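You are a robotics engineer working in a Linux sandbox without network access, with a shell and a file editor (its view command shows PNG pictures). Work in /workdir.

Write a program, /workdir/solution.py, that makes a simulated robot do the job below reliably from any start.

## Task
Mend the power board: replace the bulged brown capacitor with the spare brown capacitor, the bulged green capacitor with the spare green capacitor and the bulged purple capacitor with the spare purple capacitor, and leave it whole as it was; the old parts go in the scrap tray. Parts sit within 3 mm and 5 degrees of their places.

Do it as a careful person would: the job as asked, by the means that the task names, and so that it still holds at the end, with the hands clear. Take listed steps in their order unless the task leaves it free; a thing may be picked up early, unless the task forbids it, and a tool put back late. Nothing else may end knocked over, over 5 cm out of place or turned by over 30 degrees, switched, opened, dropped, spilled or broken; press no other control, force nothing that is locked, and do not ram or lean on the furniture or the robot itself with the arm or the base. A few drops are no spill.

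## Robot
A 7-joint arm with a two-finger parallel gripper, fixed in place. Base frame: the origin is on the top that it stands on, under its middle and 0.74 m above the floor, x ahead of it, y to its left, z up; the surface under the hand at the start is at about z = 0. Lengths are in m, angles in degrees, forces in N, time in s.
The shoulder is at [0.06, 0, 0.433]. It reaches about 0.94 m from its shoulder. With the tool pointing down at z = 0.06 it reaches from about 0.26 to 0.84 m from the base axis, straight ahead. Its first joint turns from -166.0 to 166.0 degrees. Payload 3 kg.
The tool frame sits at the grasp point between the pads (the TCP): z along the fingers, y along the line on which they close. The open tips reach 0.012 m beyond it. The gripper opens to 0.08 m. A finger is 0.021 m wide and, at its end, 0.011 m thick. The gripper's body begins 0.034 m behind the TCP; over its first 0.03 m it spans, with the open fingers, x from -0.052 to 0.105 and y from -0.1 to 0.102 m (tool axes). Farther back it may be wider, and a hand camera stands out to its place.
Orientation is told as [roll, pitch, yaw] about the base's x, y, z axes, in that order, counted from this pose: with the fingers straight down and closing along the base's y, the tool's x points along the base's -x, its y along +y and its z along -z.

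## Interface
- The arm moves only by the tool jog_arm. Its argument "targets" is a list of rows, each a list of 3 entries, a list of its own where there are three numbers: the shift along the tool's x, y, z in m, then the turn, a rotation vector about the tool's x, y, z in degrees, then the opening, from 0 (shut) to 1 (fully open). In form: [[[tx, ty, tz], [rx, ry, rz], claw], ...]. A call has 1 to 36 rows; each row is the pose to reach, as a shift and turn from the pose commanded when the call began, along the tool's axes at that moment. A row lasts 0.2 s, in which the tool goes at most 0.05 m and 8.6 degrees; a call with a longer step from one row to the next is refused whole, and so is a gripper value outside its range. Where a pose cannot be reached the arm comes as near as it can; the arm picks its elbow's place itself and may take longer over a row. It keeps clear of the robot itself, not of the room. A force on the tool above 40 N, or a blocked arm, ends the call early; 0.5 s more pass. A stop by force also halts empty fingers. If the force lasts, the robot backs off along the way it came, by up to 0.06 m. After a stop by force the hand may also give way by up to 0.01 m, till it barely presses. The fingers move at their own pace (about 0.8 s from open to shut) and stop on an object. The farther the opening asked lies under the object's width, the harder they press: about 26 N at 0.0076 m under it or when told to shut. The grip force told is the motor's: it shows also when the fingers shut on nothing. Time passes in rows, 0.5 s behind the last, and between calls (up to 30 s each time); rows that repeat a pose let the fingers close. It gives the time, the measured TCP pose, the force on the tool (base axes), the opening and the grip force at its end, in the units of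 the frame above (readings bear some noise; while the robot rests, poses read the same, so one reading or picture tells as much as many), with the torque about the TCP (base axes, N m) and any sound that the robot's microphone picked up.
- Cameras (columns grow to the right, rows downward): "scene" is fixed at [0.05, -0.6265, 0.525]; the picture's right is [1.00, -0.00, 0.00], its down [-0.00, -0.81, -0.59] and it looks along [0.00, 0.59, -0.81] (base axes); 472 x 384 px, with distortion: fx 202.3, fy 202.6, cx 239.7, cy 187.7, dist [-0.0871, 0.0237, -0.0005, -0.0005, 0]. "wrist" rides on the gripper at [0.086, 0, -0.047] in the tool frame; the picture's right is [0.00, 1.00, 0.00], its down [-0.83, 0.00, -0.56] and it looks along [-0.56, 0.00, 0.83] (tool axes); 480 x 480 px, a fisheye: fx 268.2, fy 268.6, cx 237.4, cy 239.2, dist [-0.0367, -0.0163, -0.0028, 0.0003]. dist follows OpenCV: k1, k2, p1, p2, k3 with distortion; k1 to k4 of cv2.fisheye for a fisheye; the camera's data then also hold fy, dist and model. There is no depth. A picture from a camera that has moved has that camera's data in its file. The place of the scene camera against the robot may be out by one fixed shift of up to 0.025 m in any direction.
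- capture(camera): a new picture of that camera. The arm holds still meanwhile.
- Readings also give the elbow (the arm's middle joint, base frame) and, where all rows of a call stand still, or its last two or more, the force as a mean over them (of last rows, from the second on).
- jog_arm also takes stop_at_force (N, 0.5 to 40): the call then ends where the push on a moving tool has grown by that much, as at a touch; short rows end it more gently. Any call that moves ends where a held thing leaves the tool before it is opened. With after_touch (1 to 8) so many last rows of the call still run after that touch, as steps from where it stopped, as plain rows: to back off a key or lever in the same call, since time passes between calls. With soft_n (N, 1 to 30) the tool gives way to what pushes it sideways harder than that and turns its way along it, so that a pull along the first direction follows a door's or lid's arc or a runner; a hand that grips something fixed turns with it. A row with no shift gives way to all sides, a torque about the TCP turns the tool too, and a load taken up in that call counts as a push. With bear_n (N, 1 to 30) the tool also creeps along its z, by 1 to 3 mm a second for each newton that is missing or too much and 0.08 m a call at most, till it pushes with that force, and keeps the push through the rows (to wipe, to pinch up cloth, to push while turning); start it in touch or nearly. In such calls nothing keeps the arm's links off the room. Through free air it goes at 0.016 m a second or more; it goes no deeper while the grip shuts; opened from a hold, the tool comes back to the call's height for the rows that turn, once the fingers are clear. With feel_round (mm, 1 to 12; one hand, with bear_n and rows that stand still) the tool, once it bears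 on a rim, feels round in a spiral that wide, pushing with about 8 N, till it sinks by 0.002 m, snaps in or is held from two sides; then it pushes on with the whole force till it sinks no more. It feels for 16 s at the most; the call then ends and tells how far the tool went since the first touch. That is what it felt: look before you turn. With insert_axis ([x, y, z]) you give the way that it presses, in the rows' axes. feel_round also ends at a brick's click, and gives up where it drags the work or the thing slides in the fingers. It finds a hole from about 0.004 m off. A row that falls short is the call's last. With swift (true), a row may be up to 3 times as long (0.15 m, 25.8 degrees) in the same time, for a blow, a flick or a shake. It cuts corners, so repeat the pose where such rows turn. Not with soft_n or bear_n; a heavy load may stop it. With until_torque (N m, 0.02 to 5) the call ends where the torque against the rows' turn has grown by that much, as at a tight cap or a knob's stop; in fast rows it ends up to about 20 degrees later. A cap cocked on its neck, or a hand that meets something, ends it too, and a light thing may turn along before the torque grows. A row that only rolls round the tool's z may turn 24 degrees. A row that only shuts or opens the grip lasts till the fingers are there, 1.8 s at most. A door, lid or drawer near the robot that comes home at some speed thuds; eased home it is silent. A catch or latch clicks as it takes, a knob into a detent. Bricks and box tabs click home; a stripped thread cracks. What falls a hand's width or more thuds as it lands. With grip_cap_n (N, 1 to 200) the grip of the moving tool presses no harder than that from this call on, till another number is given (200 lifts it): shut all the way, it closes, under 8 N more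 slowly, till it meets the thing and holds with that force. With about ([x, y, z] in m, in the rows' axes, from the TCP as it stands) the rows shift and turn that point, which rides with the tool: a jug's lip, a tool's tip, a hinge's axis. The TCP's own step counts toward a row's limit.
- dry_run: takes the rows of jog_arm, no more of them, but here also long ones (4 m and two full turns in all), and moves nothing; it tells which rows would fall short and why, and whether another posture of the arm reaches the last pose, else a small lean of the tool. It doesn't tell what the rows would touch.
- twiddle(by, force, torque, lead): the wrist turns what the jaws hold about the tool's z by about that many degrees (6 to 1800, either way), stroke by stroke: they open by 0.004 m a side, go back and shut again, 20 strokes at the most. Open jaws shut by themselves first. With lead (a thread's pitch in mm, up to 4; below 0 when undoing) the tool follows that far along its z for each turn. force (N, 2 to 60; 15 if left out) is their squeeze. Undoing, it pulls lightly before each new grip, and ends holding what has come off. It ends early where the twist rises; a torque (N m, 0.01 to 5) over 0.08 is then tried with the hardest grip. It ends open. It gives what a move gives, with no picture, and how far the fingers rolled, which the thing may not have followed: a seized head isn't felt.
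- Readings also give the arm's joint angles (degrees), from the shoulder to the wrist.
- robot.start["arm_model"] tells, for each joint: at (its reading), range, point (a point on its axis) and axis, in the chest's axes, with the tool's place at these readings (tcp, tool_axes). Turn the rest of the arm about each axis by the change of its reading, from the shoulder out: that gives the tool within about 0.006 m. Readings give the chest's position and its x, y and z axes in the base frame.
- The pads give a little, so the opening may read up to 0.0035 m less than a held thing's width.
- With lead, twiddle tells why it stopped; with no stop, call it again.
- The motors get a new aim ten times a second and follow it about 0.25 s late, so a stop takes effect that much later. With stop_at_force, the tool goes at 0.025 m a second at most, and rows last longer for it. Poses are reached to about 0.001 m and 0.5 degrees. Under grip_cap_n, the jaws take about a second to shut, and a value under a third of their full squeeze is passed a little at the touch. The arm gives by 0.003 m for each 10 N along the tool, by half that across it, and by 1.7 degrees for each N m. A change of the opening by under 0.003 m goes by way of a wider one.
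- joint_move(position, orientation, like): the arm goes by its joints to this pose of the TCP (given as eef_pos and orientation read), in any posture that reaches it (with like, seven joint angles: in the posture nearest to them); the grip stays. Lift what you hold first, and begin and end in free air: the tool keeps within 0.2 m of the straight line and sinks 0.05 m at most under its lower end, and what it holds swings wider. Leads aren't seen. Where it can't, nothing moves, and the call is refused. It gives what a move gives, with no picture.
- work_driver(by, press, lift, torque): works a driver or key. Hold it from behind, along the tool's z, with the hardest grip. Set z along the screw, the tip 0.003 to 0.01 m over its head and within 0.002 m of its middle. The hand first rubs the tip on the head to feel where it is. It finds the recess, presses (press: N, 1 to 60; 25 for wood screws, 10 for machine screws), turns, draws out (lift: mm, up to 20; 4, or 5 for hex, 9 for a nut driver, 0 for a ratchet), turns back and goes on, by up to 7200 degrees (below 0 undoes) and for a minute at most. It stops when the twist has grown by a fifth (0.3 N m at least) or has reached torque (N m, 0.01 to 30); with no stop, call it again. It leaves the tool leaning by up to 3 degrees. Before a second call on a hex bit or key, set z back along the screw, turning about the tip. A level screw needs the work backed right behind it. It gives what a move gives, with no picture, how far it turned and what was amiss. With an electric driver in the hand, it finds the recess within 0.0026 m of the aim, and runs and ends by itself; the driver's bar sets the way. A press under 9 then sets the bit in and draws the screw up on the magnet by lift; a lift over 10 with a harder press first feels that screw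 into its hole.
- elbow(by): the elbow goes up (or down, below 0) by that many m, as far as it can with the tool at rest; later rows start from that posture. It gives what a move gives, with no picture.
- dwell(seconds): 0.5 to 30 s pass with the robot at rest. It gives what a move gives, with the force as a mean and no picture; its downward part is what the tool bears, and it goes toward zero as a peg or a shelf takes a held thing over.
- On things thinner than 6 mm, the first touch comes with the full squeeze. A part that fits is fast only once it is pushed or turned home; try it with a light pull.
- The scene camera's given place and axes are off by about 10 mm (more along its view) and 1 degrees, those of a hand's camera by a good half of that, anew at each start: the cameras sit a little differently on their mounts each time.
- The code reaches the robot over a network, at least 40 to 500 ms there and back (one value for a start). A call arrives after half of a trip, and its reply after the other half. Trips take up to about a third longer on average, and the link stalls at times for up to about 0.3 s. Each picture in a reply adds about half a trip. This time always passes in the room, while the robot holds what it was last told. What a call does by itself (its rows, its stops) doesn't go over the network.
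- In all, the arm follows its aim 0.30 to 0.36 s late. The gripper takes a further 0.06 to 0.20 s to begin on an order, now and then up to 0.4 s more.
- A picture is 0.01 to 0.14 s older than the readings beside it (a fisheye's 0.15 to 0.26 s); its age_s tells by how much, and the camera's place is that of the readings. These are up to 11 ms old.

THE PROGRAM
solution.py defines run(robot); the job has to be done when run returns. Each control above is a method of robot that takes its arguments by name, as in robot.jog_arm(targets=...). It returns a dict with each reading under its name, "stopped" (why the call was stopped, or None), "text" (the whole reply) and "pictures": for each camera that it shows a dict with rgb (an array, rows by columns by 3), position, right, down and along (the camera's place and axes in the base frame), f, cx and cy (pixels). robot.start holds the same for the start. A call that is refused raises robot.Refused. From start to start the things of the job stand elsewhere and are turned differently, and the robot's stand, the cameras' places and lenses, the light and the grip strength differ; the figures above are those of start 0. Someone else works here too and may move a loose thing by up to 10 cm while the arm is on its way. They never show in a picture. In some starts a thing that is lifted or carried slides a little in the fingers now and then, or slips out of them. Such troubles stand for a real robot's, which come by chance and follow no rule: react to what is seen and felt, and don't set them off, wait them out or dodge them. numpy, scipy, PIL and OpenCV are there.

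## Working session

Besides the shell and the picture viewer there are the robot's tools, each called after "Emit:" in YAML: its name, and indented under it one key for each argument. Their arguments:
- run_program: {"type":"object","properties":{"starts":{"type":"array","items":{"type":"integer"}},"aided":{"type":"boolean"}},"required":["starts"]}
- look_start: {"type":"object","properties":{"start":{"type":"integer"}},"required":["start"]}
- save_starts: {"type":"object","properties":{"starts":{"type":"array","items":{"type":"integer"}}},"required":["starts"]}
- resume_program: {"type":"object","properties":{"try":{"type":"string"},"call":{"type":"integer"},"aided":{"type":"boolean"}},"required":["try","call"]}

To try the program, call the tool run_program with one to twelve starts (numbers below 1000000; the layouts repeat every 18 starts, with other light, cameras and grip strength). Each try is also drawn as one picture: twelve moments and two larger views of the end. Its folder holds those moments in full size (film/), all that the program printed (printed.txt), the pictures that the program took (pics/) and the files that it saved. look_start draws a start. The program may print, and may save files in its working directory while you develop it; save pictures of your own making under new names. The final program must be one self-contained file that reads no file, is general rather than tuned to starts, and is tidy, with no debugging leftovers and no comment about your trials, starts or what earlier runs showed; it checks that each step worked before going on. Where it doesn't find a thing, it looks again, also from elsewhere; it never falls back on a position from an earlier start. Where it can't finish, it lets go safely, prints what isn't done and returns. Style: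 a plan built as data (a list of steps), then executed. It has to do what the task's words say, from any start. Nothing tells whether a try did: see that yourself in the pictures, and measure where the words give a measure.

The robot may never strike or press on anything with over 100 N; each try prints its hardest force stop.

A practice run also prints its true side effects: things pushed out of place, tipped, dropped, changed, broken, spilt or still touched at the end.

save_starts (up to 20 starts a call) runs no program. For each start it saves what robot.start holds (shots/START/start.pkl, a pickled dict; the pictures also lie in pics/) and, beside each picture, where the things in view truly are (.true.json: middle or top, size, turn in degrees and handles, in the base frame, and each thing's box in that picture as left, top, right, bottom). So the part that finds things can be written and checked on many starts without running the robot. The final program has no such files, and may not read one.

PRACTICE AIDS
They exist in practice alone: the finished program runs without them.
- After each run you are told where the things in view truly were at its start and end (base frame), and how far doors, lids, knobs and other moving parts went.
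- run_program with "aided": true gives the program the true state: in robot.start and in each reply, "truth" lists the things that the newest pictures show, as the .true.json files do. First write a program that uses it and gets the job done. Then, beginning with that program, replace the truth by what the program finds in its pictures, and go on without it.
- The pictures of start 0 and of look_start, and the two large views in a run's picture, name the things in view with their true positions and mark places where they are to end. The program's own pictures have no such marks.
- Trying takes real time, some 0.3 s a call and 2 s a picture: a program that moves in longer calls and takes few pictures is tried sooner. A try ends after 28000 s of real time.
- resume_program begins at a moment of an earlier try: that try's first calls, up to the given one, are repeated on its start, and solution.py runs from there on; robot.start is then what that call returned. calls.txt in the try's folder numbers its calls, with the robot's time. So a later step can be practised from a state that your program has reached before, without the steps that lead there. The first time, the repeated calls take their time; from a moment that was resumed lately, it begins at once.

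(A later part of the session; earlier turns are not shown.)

```bash
cd /workdir/dev; ls -la; cat build.sh; wc -l s*.py; cat s1_base.py s2_motion.py
```

```text
total 264
drwxr-xr-x 2 agent agent  4096 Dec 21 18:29 .
drwxr-xr-x 8 agent agent  4096 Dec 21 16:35 ..
-rw-r--r-- 1 agent agent   251 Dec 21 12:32 build.sh
-rw-r--r-- 1 agent agent  3578 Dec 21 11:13 cal0.py
-rw-r--r-- 1 agent agent  2481 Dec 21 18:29 chk.py
-rw-r--r-- 1 agent agent  3398 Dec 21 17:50 data.py
-rw-r--r-- 1 agent agent  1115 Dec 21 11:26 dbg.py
-rw-r--r-- 1 agent agent  3106 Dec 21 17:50 dbg2.py
-rw-r--r-- 1 agent agent  1345 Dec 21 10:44 e1.py
-rw-r--r-- 1 agent agent  2940 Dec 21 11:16 e10.py
-rw-r--r-- 1 agent agent  2052 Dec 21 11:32 e11.py
-rw-r--r-- 1 agent agent  1883 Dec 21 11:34 e12.py
-rw-r--r-- 1 agent agent  1779 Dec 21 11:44 e13.py
-rw-r--r-- 1 agent agent  1800 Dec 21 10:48 e2.py
-rw-r--r-- 1 agent agent  1006 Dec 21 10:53 e3.py
-rw-r--r-- 1 agent agent  1445 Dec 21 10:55 e4.py
-rw-r--r-- 1 agent agent   887 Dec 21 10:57 e5.py
-rw-r--r-- 1 agent agent  1133 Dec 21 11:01 e6.py
-rw-r--r-- 1 agent agent  1322 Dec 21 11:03 e7.py
-rw-r--r-- 1 agent agent  1339 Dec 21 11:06 e8.py
-rw-r--r-- 1 agent agent  1691 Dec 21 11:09 e9.py
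-rw-r--r-- 1 agent agent   277 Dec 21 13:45 ed.py
-rw-r--r-- 1 agent agent  1934 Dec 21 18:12 evins.py
-rw-r--r-- 1 agent agent   900 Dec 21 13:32 grips.py
-rw-r--r-- 1 agent agent   857 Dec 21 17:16 gripset.py
-rw-r--r-- 1 agent agent  1697 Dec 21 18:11 insp.py
-rw-r--r-- 1 agent agent  2483 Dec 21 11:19 kin0.py
-rw-r--r-- 1 agent agent   702 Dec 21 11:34 model.py
-rw-r--r-- 1 agent agent   649 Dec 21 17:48 moved.py
-rw-r--r-- 1 agent agent  3619 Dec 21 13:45 s1_base.py
-rw-r--r-- 1 agent agent 14548 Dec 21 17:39 s2_motion.py
-rw-r--r-- 1 agent agent  6599 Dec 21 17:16 s3_picture.py
-rw-r--r-- 1 agent agent  7894 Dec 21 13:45 s4_find.py
-rw-r--r-- 1 agent agent 10225 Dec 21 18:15 s5_caps.py
-rw-r--r-- 1 agent agent  6936 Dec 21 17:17 s6_hand.py
-rw-r--r-- 1 agent agent  5997 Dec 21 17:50 s7_bench.py
-rw-r--r-- 1 agent agent  9910 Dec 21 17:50 s8_eyes.py
-rw-r--r-- 1 agent agent 31325 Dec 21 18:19 s9_job.py
-rw-r--r-- 1 agent agent  1431 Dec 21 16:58 stripes.py
-rw-r--r-- 1 agent agent  1327 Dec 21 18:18 t.py
-rw-r--r-- 1 agent agent  1111 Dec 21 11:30 tb.py
-rw-r--r-- 1 agent agent  1999 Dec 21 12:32 tr.py
-rw-r--r-- 1 agent agent  1731 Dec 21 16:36 view.py
-rw-r--r-- 1 agent agent   732 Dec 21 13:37 x1.py
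-rw-r--r-- 1 agent agent  1146 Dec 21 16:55 x2.py
-rw-r--r-- 1 agent agent  1503 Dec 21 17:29 x3.py
-rw-r--r-- 1 agent agent  1203 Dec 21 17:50 x4.py
-rw-r--r-- 1 agent agent  2749 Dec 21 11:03 xlib.py
cd /workdir/dev
if [ "$1" = final ]; then cat s[1-9]_*.py > ../solution.py; else cat s[1-9]_*.py dbg2.py $1 > ../solution.py; fi
python -c "import ast;ast.parse(open('../solution.py').read());exec(open('../solution.py').read())"; wc -l ../solution.py
  121 s1_base.py
  274 s2_motion.py
  136 s3_picture.py
  148 s4_find.py
  210 s5_caps.py
  140 s6_hand.py
  103 s7_bench.py
  190 s8_eyes.py
  637 s9_job.py
   30 stripes.py
 1989 total
"""Mend the power board: swap its three bulged capacitors for the spares.

Lengths are in metres, angles in degrees, forces in newtons.  A pose is a pair
(position, axes) in the base frame, with the axes as the columns of a matrix.
"""
from dataclasses import dataclass, replace
from functools import lru_cache
from itertools import islice

import cv2
import numpy as np
from scipy import ndimage
from scipy.optimize import least_squares, minimize
from scipy.spatial.transform import Rotation


class Setback(Exception):
    """A step did not work out."""


class NoWay(Setback):
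    """The arm cannot get to a pose."""


class Lost(Setback):
    """A thing was not found anywhere."""


# --------------------------------------------------------------------------- geometry

UP = np.array([0.0, 0.0, 1.0])
TOOL_DOWN = np.diag([-1.0, 1.0, -1.0])


def turn(axis, angle):
    return Rotation.from_euler(axis, angle, degrees=True).as_matrix()


def turn_vector(matrix):
    return Rotation.from_matrix(matrix).as_rotvec(degrees=True)


def turn_by(vector):
    return Rotation.from_rotvec(vector, degrees=True).as_matrix()


def level(heading):
    """The level unit vector with this heading."""
    return np.array([np.cos(np.radians(heading)), np.sin(np.radians(heading)), 0.0])


def heading_of(vector):
    return float(np.degrees(np.arctan2(vector[1], vector[0])))


def wrap(angle, period=360.0):
    return (angle + period / 2) % period - period / 2


def at_height(point, z):
    return np.array([point[0], point[1], z])


def apart(one, other):
    """The distance in plan."""
    return np.linalg.norm(one[..., :2] - other[..., :2], axis=-1)


def hand_axes(heading, tilt=0.0):
    """Tool axes with the camera towards `heading` and the fingers tilted from straight down towards it."""
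    return turn("z", heading + 180) @ turn("y", tilt) @ TOOL_DOWN


def axes_from_angles(angles):
    return turn("xyz", angles) @ TOOL_DOWN


def angles_from_axes(axes):
    m = axes @ TOOL_DOWN
    yaw = np.arctan2(m[1, 0], m[0, 0])
    rest = turn("z", -np.degrees(yaw)) @ m
    return np.degrees([np.arctan2(-rest[1, 2], rest[1, 1]), np.arctan2(-rest[2, 0], rest[0, 0]), yaw])


def between(start, end, step, turn_step=7.0):
    """Poses on the straight way from one pose (left out) to another."""
    shift, twist = end[0] - start[0], turn_vector(start[1].T @ end[1])
    count = max(1, int(np.ceil(max(np.linalg.norm(shift) / step, np.linalg.norm(twist) / turn_step))))
    return [(start[0] + shift * k / count, start[1] @ turn_by(twist * k / count)) for k in range(1, count + 1)]


def lattice(*ranges):
    return np.stack(np.meshgrid(*ranges, indexing="ij"), -1)


@dataclass
class Block:
    """An upright box, or with `rounding` equal to its half sizes an upright cylinder."""
    centre: np.ndarray
    heading: float
    half: tuple
    top: float
    bottom: float = -1.0
    rounding: float = 0.0

    def local(self, points):
        return (points[..., :2] - self.centre[:2]) @ turn("z", self.heading)[:2, :2]

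    def world(self, points):
        return points @ turn("z", self.heading).T + at_height(self.centre, self.top)

    def distance_in_plan(self, points):
        out = np.abs(self.local(points)) - self.half + self.rounding
        return np.linalg.norm(np.maximum(out, 0), axis=-1) + np.minimum(out.max(-1), 0) - self.rounding

    def distance(self, points):
        plan = self.distance_in_plan(points)
        rise = np.maximum(points[..., 2] - self.top, self.bottom - points[..., 2])
        return np.hypot(np.maximum(plan, 0), np.maximum(rise, 0)) + np.minimum(np.maximum(plan, rise), 0)


# --------------------------------------------------------------------------- the arm

FULL_OPENING = 0.08
FINGER_TIP = 0.012
FINGER_HALF_WIDTH = 0.0105
FINGER_PROFILE = ((FINGER_TIP, 0.011), (0.002, 0.012), (-0.0035, 0.022), (-0.012, 0.022), (-0.024, 0.027))
ROBOT_STAND = [
    Block(np.array([0.0, 0.05]), 0.0, (0.152, 0.177), 0.101),
    Block(np.array([0.02, 0.0]), 0.0, (0.115, 0.095), 0.24, rounding=0.07),
    Block(np.array([0.06, 0.0]), 0.0, (0.075, 0.075), 0.5, rounding=0.075),
]


def spheres(xs, ys, zs, radius):
    centres = lattice(xs, ys, zs).reshape(-1, 3)
    return np.column_stack([centres, np.full(len(centres), radius)])


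HAND = np.vstack([
    spheres([-0.012, 0.012], np.linspace(-0.092, 0.092, 15), [-0.044], 0.012),
    spheres([0.0], np.linspace(-0.074, 0.074, 7), [-0.072], 0.034),
    spheres([-0.037], [-0.015, 0.015], [-0.077, -0.1], 0.02),
    spheres([0.094], [0.0], [-0.057], 0.023),
    spheres([0.07], [0.0], [-0.082], 0.016),
    spheres([0.045], [0.0], [-0.1], 0.02),
    spheres([0.0], [0.0], [-0.125], 0.06),
    spheres([0.0], [0.0], [-0.18, -0.24], 0.07),
])


@lru_cache
def fingers(opening, count=3):
    """Points on the two fingers, in the tool frame."""
    across = np.linspace(-FINGER_HALF_WIDTH, FINGER_HALF_WIDTH, count)
    return np.vstack([spheres(across, side * (opening / 2 + np.linspace(0, thickness, count)), [z], 0.0)
                      for z, thickness in FINGER_PROFILE for side in (-1, 1)])


class Kinematics:
    """The arm's geometry; every method works on many postures at once."""

    def __init__(self, start):
        model, chest, origin = start["arm_model"], np.array(start["chest axes"]).T, np.array(start["chest position"])
        self.reference = np.array(model["at"])
        self.low, self.high = np.array(model["range"]).T
        self.points = np.array(model["point"]) @ chest.T + origin
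        self.axes = np.array(model["axis"]) @ chest.T
        self.axes /= np.linalg.norm(self.axes, axis=1, keepdims=True)
        self.tcp = chest @ model["tcp"] + origin
        self.tool = Rotation.from_matrix(chest @ np.array(model["tool_axes"]).T).as_matrix()

    def forward(self, postures):
        """TCP, tool axes, joint points and joint axes."""
        rotation, shift = np.tile(np.eye(3), (len(postures), 1, 1)), np.zeros((len(postures), 3))
        points, axes = [], []
        for point, axis, angle in zip(self.points, self.axes, (postures - self.reference).T):
            points.append(rotation @ point + shift)
            axes.append(rotation @ axis)
            rotation = rotation @ turn_by(angle[:, None] * axis)
            shift = points[-1] - rotation @ point
        return rotation @ self.tcp + shift, rotation @ self.tool, np.stack(points, 1), np.stack(axes, 1)

    def pose(self, posture):
        tcp, tool = self.forward(posture[None])[:2]
        return tcp[0], tool[0]

    def solve(self, postures, pose, rounds, centring=0.0):
        """Bring the postures to the pose by least joint motion; also tell which of them got there."""
        for done in range(rounds + 1):
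            tcp, tool, points, axes = self.forward(postures)
            error = np.hstack([pose[0] - tcp, 0.2 * np.radians(turn_vector(pose[1] @ tool.transpose(0, 2, 1)))])
            if done == rounds:
                return postures, np.linalg.norm(error, axis=1) < 5e-4
            rates = np.concatenate([np.cross(axes, tcp[:, None] - points), 0.2 * axes], 2)
            inverse = rates @ np.linalg.inv(rates.transpose(0, 2, 1) @ rates + 2e-5 * np.eye(6))
            push = np.maximum(self.low + 20 - postures, 0) - np.maximum(postures - self.high + 20, 0)
            push = np.radians(push) * (centring if done < rounds - 4 else 0.0)
            error -= np.einsum("njk,nj->nk", rates, push)
            change = np.degrees(np.einsum("njk,nk->nj", inverse, error) + push)
            change *= 25 / np.maximum(np.abs(change).max(1, keepdims=True), 25)
            postures = np.clip(postures + change, self.low, self.high)

    def postures_for(self, pose, present):
        """A spread of postures that reach the pose."""
        bearing = heading_of(pose[0] - self.points[0])
        seeds = [[bearing - swivel, 25, swivel, 130, forearm, 25, hand]
                 for swivel in (-30, 0, 30) for forearm in range(-150, 151, 50) for hand in (-160, -80, 0, 80)]
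        postures, reached = self.solve(np.vstack([present, seeds]), pose, 24, centring=0.3)
        postures = postures[reached & (np.abs(postures[:, 2]) < 100)]
        return postures[np.unique(np.round(postures / 12), axis=0, return_index=True)[1]]

    def strain(self, postures):
        """How awkward each posture is: joints near their ends, the elbow low or to the side."""
        room = np.minimum(postures - self.low, self.high - postures)
        elbow = self.forward(postures)[2][:, 3]
        swivel = np.abs(postures[:, 2]) / 60 + np.maximum(0.55 - elbow[:, 2], 0) * 10
        return (np.maximum(1 - room / 20, 0) ** 2).sum(1) * 3 + swivel + np.where(room.min(1) < 2.5, np.inf, 0)

    def body(self, postures, carried):
        """Sphere centres and radii of the hand, of the tool-frame spheres `carried`, and of wrist and forearm."""
        tcp, tool, points, _ = self.forward(postures)
        riding = np.vstack([HAND, carried])
        share = np.linspace(0, 1, 5)[:, None]
        forearm = points[:, None, 4] * (1 - share) + points[:, None, 3] * share
        centres = np.concatenate([tcp[:, None] + riding[:, :3] @ tool.transpose(0, 2, 1), forearm], 1)
        return centres, np.concatenate([riding[:, 3], [0.09, 0.09, 0.075, 0.075, 0.09]])


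class Arm:
    """Moves the robot.  `bench.distance(points)` tells how far points are from what stands about."""

    def __init__(self, robot, bench):
        self.robot, self.bench = robot, bench
        self.kinematics = Kinematics(robot.start)
        self.random = np.random.default_rng(0)
        self.load = np.zeros((0, 4))  # spheres (tool frame) that cover what is held
        self.blocked = []             # postures in which the arm met something
        self.read(robot.start)
        self.jaws = min(self.opening, FULL_OPENING)

    def read(self, reply, aim=None):
        """Take in a reply.  Rows count from the aim; after a stop that is where the tool is."""
        self.position, self.axes = np.array(reply["eef_pos"]), axes_from_angles(reply["orientation"])
        self.posture, self.opening = np.array(reply["joint angles"]), reply["opening"]
        self.force = np.array(reply.get("mean force", reply["contact_force"]))
        self.stopped, self.heard = bool(reply["stopped"]), str(reply.get("heard") or "")
        self.aim = self.pose if aim is None or self.stopped or np.linalg.norm(aim[0] - self.position) > 0.004 else aim

    @property
    def pose(self):
        return self.position, self.axes

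    # ---- planning

    def gaps(self, postures, opening=None):
        """Least distance to anything for each posture: of hand and arm, and of the fingers with their load."""
        carried = np.vstack([fingers(self.opening if opening is None else opening), self.load])
        centres, radii = self.kinematics.body(postures, carried)
        gap = self.bench.distance(centres) - radii
        for block in ROBOT_STAND:
            gap[:, :-3] = np.minimum(gap[:, :-3], block.distance(centres[:, :-3]) - radii[:-3])
        for posture in self.blocked:
            gap[:, 0] = np.minimum(gap[:, 0], (np.abs(postures - posture)[:, :4].max(1) - 4) / 500)
        front = np.zeros(len(radii), bool)
        front[len(HAND):len(HAND) + len(carried)] = True
        return gap[:, ~front].min(1), gap[:, front].min(1)

    def options(self, way, opening=None, margin=0.004):
        """Postures, with their costs and best first, from which the tool can be jogged along a list of poses."""
        starts = self.kinematics.postures_for(way[0], self.posture)
        if not len(starts):
            return []
        postures, worst = starts, self.kinematics.strain(starts)
        body, front = self.gaps(starts, opening)
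        worst[front < 0.006] = np.inf
        for start, end in zip(way, way[1:]):
            for pose in between(start, end, 0.015):
                postures, reached = self.kinematics.solve(postures, pose, 3)
                worst = np.maximum(worst, np.where(reached, self.kinematics.strain(postures), np.inf))
                body = np.minimum(body, self.gaps(postures, opening)[0])
        cost = worst + np.abs(starts - self.posture).max(1) / 150 + np.maximum(1 - body / 0.025, 0) * 2
        cost[body < margin] = np.inf
        return [(cost[k], starts[k]) for k in np.argsort(cost) if np.isfinite(cost[k])]

    def route_gap(self, route):
        """The least clearance along straight joint motions, with less asked close to the two ends."""
        postures = np.vstack([np.linspace(a, b, int(np.abs(b - a).max() / 3) + 2) for a, b in zip(route, route[1:])])
        gap = np.minimum(*self.gaps(postures))
        from_start, from_end = (np.abs(postures - end).max(1) for end in (route[0], route[-1]))
        wanted = np.minimum(0.02, np.minimum(0.7 * gap[0] + from_start * 3e-4, 0.7 * gap[-1] + from_end * 3e-4))
        return (gap - wanted + 1e-3).min()

    def raised(self, posture, rise):
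        position, axes = self.kinematics.pose(posture)
        outward = level(heading_of(position)) * rise * self.random.uniform(0, 0.6)
        return self.kinematics.solve(posture[None], (position + rise * UP + outward, axes), 8)[0][0]

    def route_to(self, goal, direct):
        routes = [[self.posture, goal]] if direct else []
        for rise in np.linspace(0.03, 0.3, 12):
            first, last = self.raised(self.posture, rise), self.raised(goal, rise)
            middle = self.raised((first + last) / 2 + self.random.normal(0, rise * 40, 7), rise / 2)
            routes += [[self.posture, self.raised((self.posture + goal) / 2, rise), goal],
                       [self.posture, first, last, goal], [self.posture, first, middle, last, goal]]
        if len(self.load):
            routes.sort(key=self.overhang)
        return next((route for route in routes if self.route_gap(route) > 0), None)

    def overhang(self, route):
        """How far a route takes the load out over the floor."""
        postures = np.vstack([np.linspace(a, b, 12) for a, b in zip(route, route[1:])])
        return max(self.bench.table.distance_in_plan(self.kinematics.forward(postures)[0]).max(), 0.0)

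    # ---- moving

    def swing(self, posture, pose=None, splits=2):
        """One straight joint motion, in halves if the robot refuses it whole; tell whether it was made."""
        aim = pose or self.kinematics.pose(posture)
        try:
            self.read(self.robot.joint_move(position=aim[0].tolist(), orientation=angles_from_axes(aim[1]).tolist(),
                                            like=posture.tolist()), aim)
        except self.robot.Refused:
            return (splits > 0 and self.swing((self.posture + posture) / 2, None, splits - 1)
                    and (self.stopped or self.swing(posture, aim, splits - 1)))
        return True

    def travel(self, goal, pose):
        """Go through free air to the posture that holds the pose; tell whether the arm got there."""
        for attempt in range(3):
            route = self.route_to(goal, direct=attempt == 0)
            if route is None:
                return False
            stops = [stop for a, b in zip(route, route[1:])
                     for stop in np.linspace(a, b, int(np.abs(b - a).max() / 70) + 2)[1:]]
            for stop in stops:
                before, last = self.posture, stop is stops[-1]
                if not self.swing(stop, pose if last else None):
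                    break
                if self.stopped:
                    self.blocked.append(self.posture)
                    self.swing(before)
                    raise Setback("the arm was stopped on its way")
                if last:
                    return True
                if np.abs(self.posture - stop).max() > 10:
                    break
        return False

    def rows(self, poses):
        origin, frame = self.aim
        return [[(frame.T @ (position - origin)).tolist(), turn_vector(frame.T @ axes).tolist(),
                 self.jaws / FULL_OPENING] for position, axes in poses]

    def shortfall(self, poses):
        """Why the tool would not get along these poses; empty if it would."""
        return str(self.robot.dry_run(targets=self.rows(poses)).get("would fall short") or "")

    def can_hold(self, pose):
        """Whether some posture holds the tool at the pose, clear of the robot itself."""
        shortfall = self.shortfall([pose])
        return not shortfall or "another posture" in shortfall

    def reach(self, ways, opening=None, margin=0.004):
        """Go to the start of the best of several (penalty, list of poses); return that one's index."""
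        ranked = sorted((cost + penalty, index, rank, posture) for index, (penalty, way) in enumerate(ways)
                        for rank, (cost, posture) in enumerate(self.options(way, opening, margin)[:3]))
        held = lru_cache(lambda index: self.can_hold(ways[index][1][-1]))
        for _, index, _, posture in islice((entry for entry in ranked if held(entry[1])), 8):
            way = ways[index][1]
            if self.travel(posture, way[0]) and (len(way) == 1 or not self.shortfall(way[1:])):
                return index
        raise NoWay("the arm finds no clear way there")

    def jog(self, position, axes=None, step=0.03, **options):
        """Move the tool straight to a pose; tell whether it got there unhindered."""
        goal = (np.asarray(position, float), self.aim[1] if axes is None else axes)
        while True:
            poses = between(self.aim, goal, step)
            self.read(self.robot.jog_arm(targets=self.rows(poses[:36]), **options), poses[:36][-1])
            if self.stopped or len(poses) <= 36:
                return not self.stopped and np.linalg.norm(self.position - goal[0]) < 0.005

    def set_jaws(self, opening, **options):
        self.jaws = min(opening, FULL_OPENING)
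        self.read(self.robot.jog_arm(targets=self.rows([self.aim]), **options), self.aim)

    def bear_down(self, force, **options):
        """Push along the tool with this force."""
        self.read(self.robot.jog_arm(targets=self.rows([self.aim] * 3), bear_n=force, **options))

    def rest(self):
        self.read(self.robot.dwell(seconds=0.5), self.aim)
```

```bash
cd /workdir/dev; sed -n 1,330p s9_job.py
```

```text
# --------------------------------------------------------------------------- the work

GRIP_DEPTH = 0.003
PICK_HEIGHT = FINGER_TIP + 0.0025
LEVEL_FINGER_HEIGHT = 0.0113
EDGE_MARGIN = 0.012
HOVER = 0.045
LEVER_TILTS = (33, 30, 27)
FOAM_HOLES = (0.0, -0.04, 0.04)
TRIALS = {  # after a miss: the shift along the tool's x and y (mm) and the twist with which to try again
    BOARD: ((0, 0, 0), (0, 0, 0), (0, 0, 4), (0, 0, -4)),
    FOAM: ((0, 0, 0), (-1.2, 0, 0), (1.2, 0, 0), (0, 0, 0), (-0.7, 1.1, 0), (-0.7, -1.1, 0), (0.7, 1.1, 0), (0.7, -1.1, 0),
           (-2.4, 0, 0), (2.4, 0, 0), (0, 0, 0)),
}


def lifted(pose, rise):
    return pose[0] + rise * UP, pose[1]


def down_to(pose, rise=HOVER):
    """The way straight down to a pose."""
    return [lifted(pose, rise), pose]


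def openings_for(kind):
    """Openings with which to come down over a capacitor, the roomiest first."""
    return [2 * (kind.radius + clearance) for clearance in (0.004, 0.0025, 0.0015)]


class Job:
    """The steps of the plan.  Each does what is still missing, so it may be repeated after a setback."""

    def __init__(self, robot):
        self.robot, self.bench = robot, Bench()
        self.arm = Arm(robot, self.bench)
        self.eyes = Eyes(robot, self.arm, self.bench)
        self.socket = {}     # for each kind, the socket to be mended
        self.held = None     # the name (role, kind) of what is in the fingers
        self.grip = None     # how it stands there, if it is held by its top
        self.across = None   # how it lies there (tool frame), if it is held by its side
        self.missing = {}    # where capacitors that have to be found again were last
        self.caution = 0     # grows with repeated setbacks: more room is asked for, and other grasps are tried
        self.dead_ends = []  # grips with which the arm did not get to the socket
        self.scrapped, self.seated = set(), set()

    # ---- getting to know the table

    def look_over_table(self):
        arm, bench = self.arm, self.bench
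        arm.jaws = FULL_OPENING
        arm.jog(at_height(arm.position, max(arm.position[2], bench.ceiling + 0.08)))
        if bench.table is None:
            scene = self.robot.capture(camera="scene")["pictures"]["scene"]
            bench.table = find_table([Picture(scene["rgb"], Camera(scene))]) or find_table([self.eyes.picture()])
            if bench.table is None:
                raise Setback("the table's edge is not to be seen")
            arm.jog(at_height(bench.from_edge(0.52, 0.18), arm.position[2]))
        pictures = []
        for shift in (0.0, 0.08, -0.08):
            pictures += self.eyes.survey(shift)
            if pictures and self.eyes.find_large_things(pictures):
                bench.ceiling = None
                return
        raise Setback("the board, the trays and the leaflet are not all to be seen")

    def calibrate_camera(self):
        """Find how the camera sits on the hand from the board's rim, seen from several sides."""
        bench, camera = self.bench, self.eyes.camera
        mount, pictures = (camera.offset, camera.axes), self.eyes.board_views()
        if len(pictures) < 3:
            raise Setback("the board cannot be seen from enough sides")
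        board, agree = fit_rim(pictures, BOARD, bench.slabs[BOARD], (36, 24, 14, 7, 3, 3), calibrate=True)
        if agree.sum(1).min() < 60:
            camera.offset, camera.axes = mount
            self.eyes.find_again(BOARD)
            raise Setback("the views of the board do not agree")
        self.eyes.find_large_things(self.eyes.overview)
        bench.slabs[BOARD] = board
        self.eyes.orient_board(pictures)
        for kind in KINDS:
            rust = [top_tint(pictures, kind, bench.socket(kind, index) + kind.length * UP)[0] for index in (0, 1)]
            if not abs(rust[0] - rust[1]) > 0.12:
                raise Setback(f"it is not clear which {kind.colour} capacitor is bulged")
            self.socket[kind] = int(np.argmax(rust))

    def find_spare(self, kind):
        self.locate((SPARE, kind))

    def locate(self, name):
        return self.bench.loose.get(name) or self.eyes.find_loose(name, self.missing.get(name))

    def mislay(self, name, point, what):
        self.bench.loose.pop(name, None)
        self.missing[name] = point
        return Setback(f"the {name[0]} {name[1].colour} capacitor {what}")

    def require_in_place(self, slab, picture):
        if not self.eyes.track(slab, picture):
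            self.arm.jog(self.arm.position + 0.03 * UP)
            self.eyes.find_again(slab)
            raise Setback(f"the {slab.shade} has moved")

    # ---- holding

    def fingers_full(self, kind):
        return self.arm.jaws == 0 and abs(self.arm.opening - 2 * kind.radius + 0.001) < 0.003

    def close_on(self, name):
        self.arm.set_jaws(0.0)
        if not self.fingers_full(name[1]):
            self.arm.rest()
        if not self.fingers_full(name[1]):
            self.arm.set_jaws(max(self.arm.opening, 2 * name[1].radius) + 0.005)
            return False
        self.held = name
        self.bench.loose.pop(name, None)
        self.arm.load = spheres([0.0], [0.0], [0.006], name[1].radius)
        return True

    def grasp_at(self, pose, name):
        """Come down to the pose and close the fingers; tell whether they hold the capacitor."""
        self.lower(pose)
        return self.arm.position[2] < pose[0][2] + 0.003 and self.close_on(name)

    def hold_upright(self, grip):
        self.grip, kind = grip, grip.kind
        depths = np.linspace(kind.radius, kind.length + LEG - kind.radius, 3)[:, None]
        self.arm.load = np.column_stack([grip.points(-depths * UP), np.full(3, kind.radius)])

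    def forget_load(self):
        self.held = self.grip = self.across = None
        self.arm.load = np.zeros((0, 4))

    def let_go(self, clearance):
        self.arm.set_jaws(2 * self.held[1].radius + 2 * clearance)
        self.forget_load()

    def require_held(self):
        if self.held and not self.fingers_full(self.held[1]):
            name = self.held
            self.forget_load()
            raise self.mislay(name, self.arm.position, "has slipped out of the fingers")

    def lower(self, pose, force=4.0, step=0.005):
        """Move gently to a pose; tell whether nothing was in the way."""
        return self.arm.jog(*pose, step=step, stop_at_force=force)

    def lift(self, rise=HOVER, step=0.015):
        self.arm.jog(*lifted(self.arm.aim, rise), step=step)
        self.require_held()

    def recover(self):
        """After a setback: take note of a lost load, and get the hand up out of what stands about."""
        self.arm.rest()
        try:
            self.require_held()
        except Setback as setback:
            print(setback)
        if self.arm.position[2] < 0.1:
            self.arm.jog(at_height(self.arm.position, min(self.arm.position[2] + HOVER, 0.1)), step=0.01)

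    # ---- picking up

    def side_grasps(self, can):
        """Tool poses, with penalties, that take a lying capacitor from above."""
        height = max(self.bench.floor_under(can.centre) + PICK_HEIGHT, can.centre[2] + 0.005)
        for heading in heading_of(can.axis) + np.array([0, 180]):
            for lean in (0, -7, 7, -14, 14):
                for along in (0.0, -0.004, 0.004, -0.008, 0.008):
                    position = at_height(can.centre + can.axis * along, height + 0.0002 * abs(lean))
                    yield abs(lean) / 4 + abs(along) * 150, (position, hand_axes(heading) @ turn("x", lean))

    def top_grasps(self, can):
        """Tool poses, with penalties, that take a standing capacitor so that it can go into its socket."""
        for roll in range(0, 360, 15):
            grip = Grip(can.kind, np.array([0.0, 0.0, -GRIP_DEPTH]), roll=roll)
            penalty = 0.0 if can.stripe is None else self.socket_cost(grip)
            if np.isfinite(penalty):
                yield penalty, grip.tool_pose(can.top - can.kind.length * UP, 0 if can.stripe is None else heading_of(can.stripe))

    def lever_grasps(self, can, along):
        """For a wedged capacitor: penalties, grasps that close along the rim, and the poses that lever it out."""
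        foot = at_height(can.centre, FOAM.top)
        for heading in heading_of(along) + np.array([90, 270, 80, 100, 260, 280]):
            pose = can.top - GRIP_DEPTH * UP, hand_axes(heading)
            grip = Grip(can.kind, -GRIP_DEPTH * UP, roll=0 if can.stripe is None else heading_of(can.stripe @ pose[1]))
            penalty = abs(wrap(heading - heading_of(along) - 90, 180)) / 10 + min(self.socket_cost(grip), 3.0)
            for towards in (pose[1][:, 1], -pose[1][:, 1]):
                if self.bench.slabs[FOAM].distance_in_plan(foot + towards * 0.024) < 0.011:
                    for tilt in LEVER_TILTS:
                        pivot, tilting = foot + towards * can.kind.radius, turn_by(np.cross(UP, towards) * tilt)
                        levered = pivot + tilting @ (pose[0] - pivot), tilting @ pose[1]
                        yield penalty + max(LEVER_TILTS) - tilt + self.arm.random.uniform(0, 1), pose, levered

    def drags(self, name):
        """Penalties and first and last poses with which the shut fingers roll and slide a capacitor into the open."""
        bench, can = self.bench, self.bench.loose[name]
        side, outline, floor = side_of(can.axis), rim_of(can.block())[0], bench.floor_under(can.centre)
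        least = min(bench.room_in_plan(outline, floor, name), 0.002) - 0.0005
        for slide, roll in lattice([0, -0.02, 0.02, -0.05, 0.05], np.linspace(-0.012, 0.012, 7)).reshape(-1, 2):
            shift = can.axis * slide + side * roll
            before, after = (bench.room_in_plan(place, floor, name, 0.011) for place in (can.centre, can.centre + shift))
            swept = outline + shift * np.linspace(0.25, 1, 4)[:, None, None]
            if (after > before + 0.002 and bench.floor_under(can.centre + shift) == floor
                    and bench.room_in_plan(swept, floor, name) > least):
                for along, offset in lattice([-0.006, 0.0, 0.006], np.linspace(-0.006, 0.006, 5)).reshape(-1, 2):
                    first = can.centre + can.axis * along + side * offset + (can.kind.radius + FINGER_TIP) * UP
                    for axes in map(hand_axes, range(0, 360, 15) if abs(offset + roll) < 0.0105 else ()):
                        penalty = max(0.03 - after, 0) * 1000 + abs(slide) * 50 + self.arm.random.uniform(0, 1)
                        yield penalty, (first, axes), (first + shift + side * roll, axes)

    def hover_over(self, grasps, openings, target, ignoring):
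        """Of (penalty, pose, further poses), take the best that leaves room and go above it; return its poses."""
        grasps = sorted(((penalty + self.arm.random.uniform(0, 2 * self.caution), poses) for penalty, *poses in grasps),
                        key=lambda grasp: grasp[0])
        for opening in openings:
            rooms = (min(self.bench.finger_room(pose, opening, ignoring) for pose in poses[:1 if opening else 2])
                     for _, poses in grasps)
            ways = list(islice(((penalty + max(0.006 - room, 0) * 500, down_to(poses[0]) + poses[1:])
                                for (penalty, poses), room in zip(grasps, rooms) if room > 0.001), 100))
            ways = sorted(((penalty + self.eyes.blindness(target, way[0]), way) for penalty, way in ways),
                          key=lambda way: way[0])
            for first in range(0, len(ways), 12):
                self.arm.set_jaws(opening)
                try:
                    return ways[first + self.arm.reach(ways[first:first + 12])][1][1:]
                except NoWay:
                    continue
        raise NoWay("the hand has no room at the capacitor")

    def make_room(self, name):
        """Drag a lying capacitor away from what keeps the fingers from grasping it; return it as it then lies."""
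        arm, opening = self.arm, openings_for(name[1])[1] + 0.005 * self.caution
        for _ in range(5):
            can = self.locate(name)
            if can.standing or any(self.bench.finger_room(pose, opening, name) > 0.001 for _, pose in self.side_grasps(can)):
                break
            try:
                first, last = self.hover_over(self.drags(name), [0.0], can.centre, name)
            except NoWay:
                break
            self.require_still_there(name)
            arm.jog(*lifted(first, 0.02))
            self.lower(lifted(first, -0.004), force=2.0, step=0.003)
            if abs(arm.position[2] - first[0][2]) < 0.003:
                arm.jog(arm.aim[0] + last[0] - first[0], step=0.002, bear_n=3, stop_at_force=10.0)
            self.lift()
            self.mislay(name, can.centre + last[0] - first[0], "has been dragged")
        return self.locate(name)

    def require_still_there(self, name):
        place, can = self.bench.loose[name].centre, self.eyes.confirm(name)
        if not can:
            raise self.mislay(name, place, "is no longer where it was")
        return can

    def see_stripe(self, name):
        place, can = self.bench.loose[name].centre, self.eyes.find_stripe(name)
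        if not can:
            raise self.mislay(name, place, "does not show from its sides")
        return can

    def pick_up(self, name):
        arm, can = self.arm, self.make_room(name)
        if can.standing and can.stripe is None and name[0] == SPARE:
            can = self.see_stripe(name)
        rim = self.bench.rim_under(can)
        grasps = (self.lever_grasps(can, rim) if rim is not None
                  else self.top_grasps(can) if can.standing else self.side_grasps(can))
        try:
            poses = self.hover_over(grasps, openings_for(can.kind), can.centre, name)
        except NoWay:
            raise self.mislay(name, can.centre, "cannot be got at") from None
        seen = self.require_still_there(name)
        twist = turn("z", wrap(heading_of(seen.axis) - heading_of(can.axis)))
        pose, *levered = [(seen.centre + twist @ (position - can.centre), twist @ axes) for position, axes in poses]
        arm.jog(*lifted(pose, HOVER - 0.015))
        if not self.grasp_at(pose, name):
            raise self.mislay(name, can.centre, "could not be grasped")
        inside = (seen.centre - arm.position) @ arm.axes * [1, 0, 1]
        if seen.standing:
            roll = 0.0 if seen.stripe is None else heading_of(seen.stripe @ arm.axes)
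            self.hold_upright(Grip(can.kind, inside - can.kind.length / 2 * UP, roll=roll))
        else:
            self.across = Can(can.kind, inside, seen.axis @ arm.axes)
        if levered:
            self.lever_out(*levered)
        else:
            self.lift(step=0.008)

    def lever_out(self, tilted):
        """Tilt the held capacitor till its legs are free, and see that the foam has stayed behind."""
        arm, name, upright = self.arm, self.held, self.arm.aim
        arm.jog(*tilted, step=0.0015)
        self.lift(0.022, step=0.002)
        if not self.eyes.track(FOAM, self.eyes.picture()):
            arm.jog(*tilted, step=0.003)
            arm.jog(*upright, step=0.002)
            self.let_go(0.004)
            self.lift()
            self.eyes.find_again(FOAM)
            raise self.mislay(name, upright[0], "does not come out of the foam")
        arm.jog(*lifted(upright, HOVER), step=0.008)
        self.require_held()

    # ---- the old capacitor

    def take_out_old(self, kind):
        arm, bench, name, socket = self.arm, self.bench, (OLD, kind), (kind, self.socket[kind])
        if self.held == name or kind in self.scrapped:
            return
        if socket in bench.emptied:
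            if bench.slabs[TRAY].distance_in_plan(self.locate(name).centre) < -0.008:
                self.scrapped.add(kind)
            else:
                self.pick_up(name)
            return
        top = bench.socket(*socket) + (kind.length - GRIP_DEPTH - 0.002) * UP
        grasps = [(0.0, (top, hand_axes(bench.slabs[BOARD].heading + heading))) for heading in range(0, 360, 15)]
        axes = self.hover_over(grasps, openings_for(kind), top + 0.01 * UP, socket)[0][1]
        self.require_in_place(BOARD, self.eyes.picture())
        pose = at_height(bench.socket(*socket), top[2]), axes
        arm.jog(*lifted(pose, 0.03))
        if self.grasp_at(pose, name):
            self.hold_upright(Grip(kind, (top[2] - BOARD.top - kind.length) * UP))
        arm.jog(*lifted(pose, 0.015), step=0.003)
        arm.jog(*lifted(pose, HOVER + 0.005), step=0.015)
        if self.holes_at(BOARD, kind.sockets[socket[1]], kind, self.eyes.picture()) is not None:
            bench.emptied.add(socket)
```

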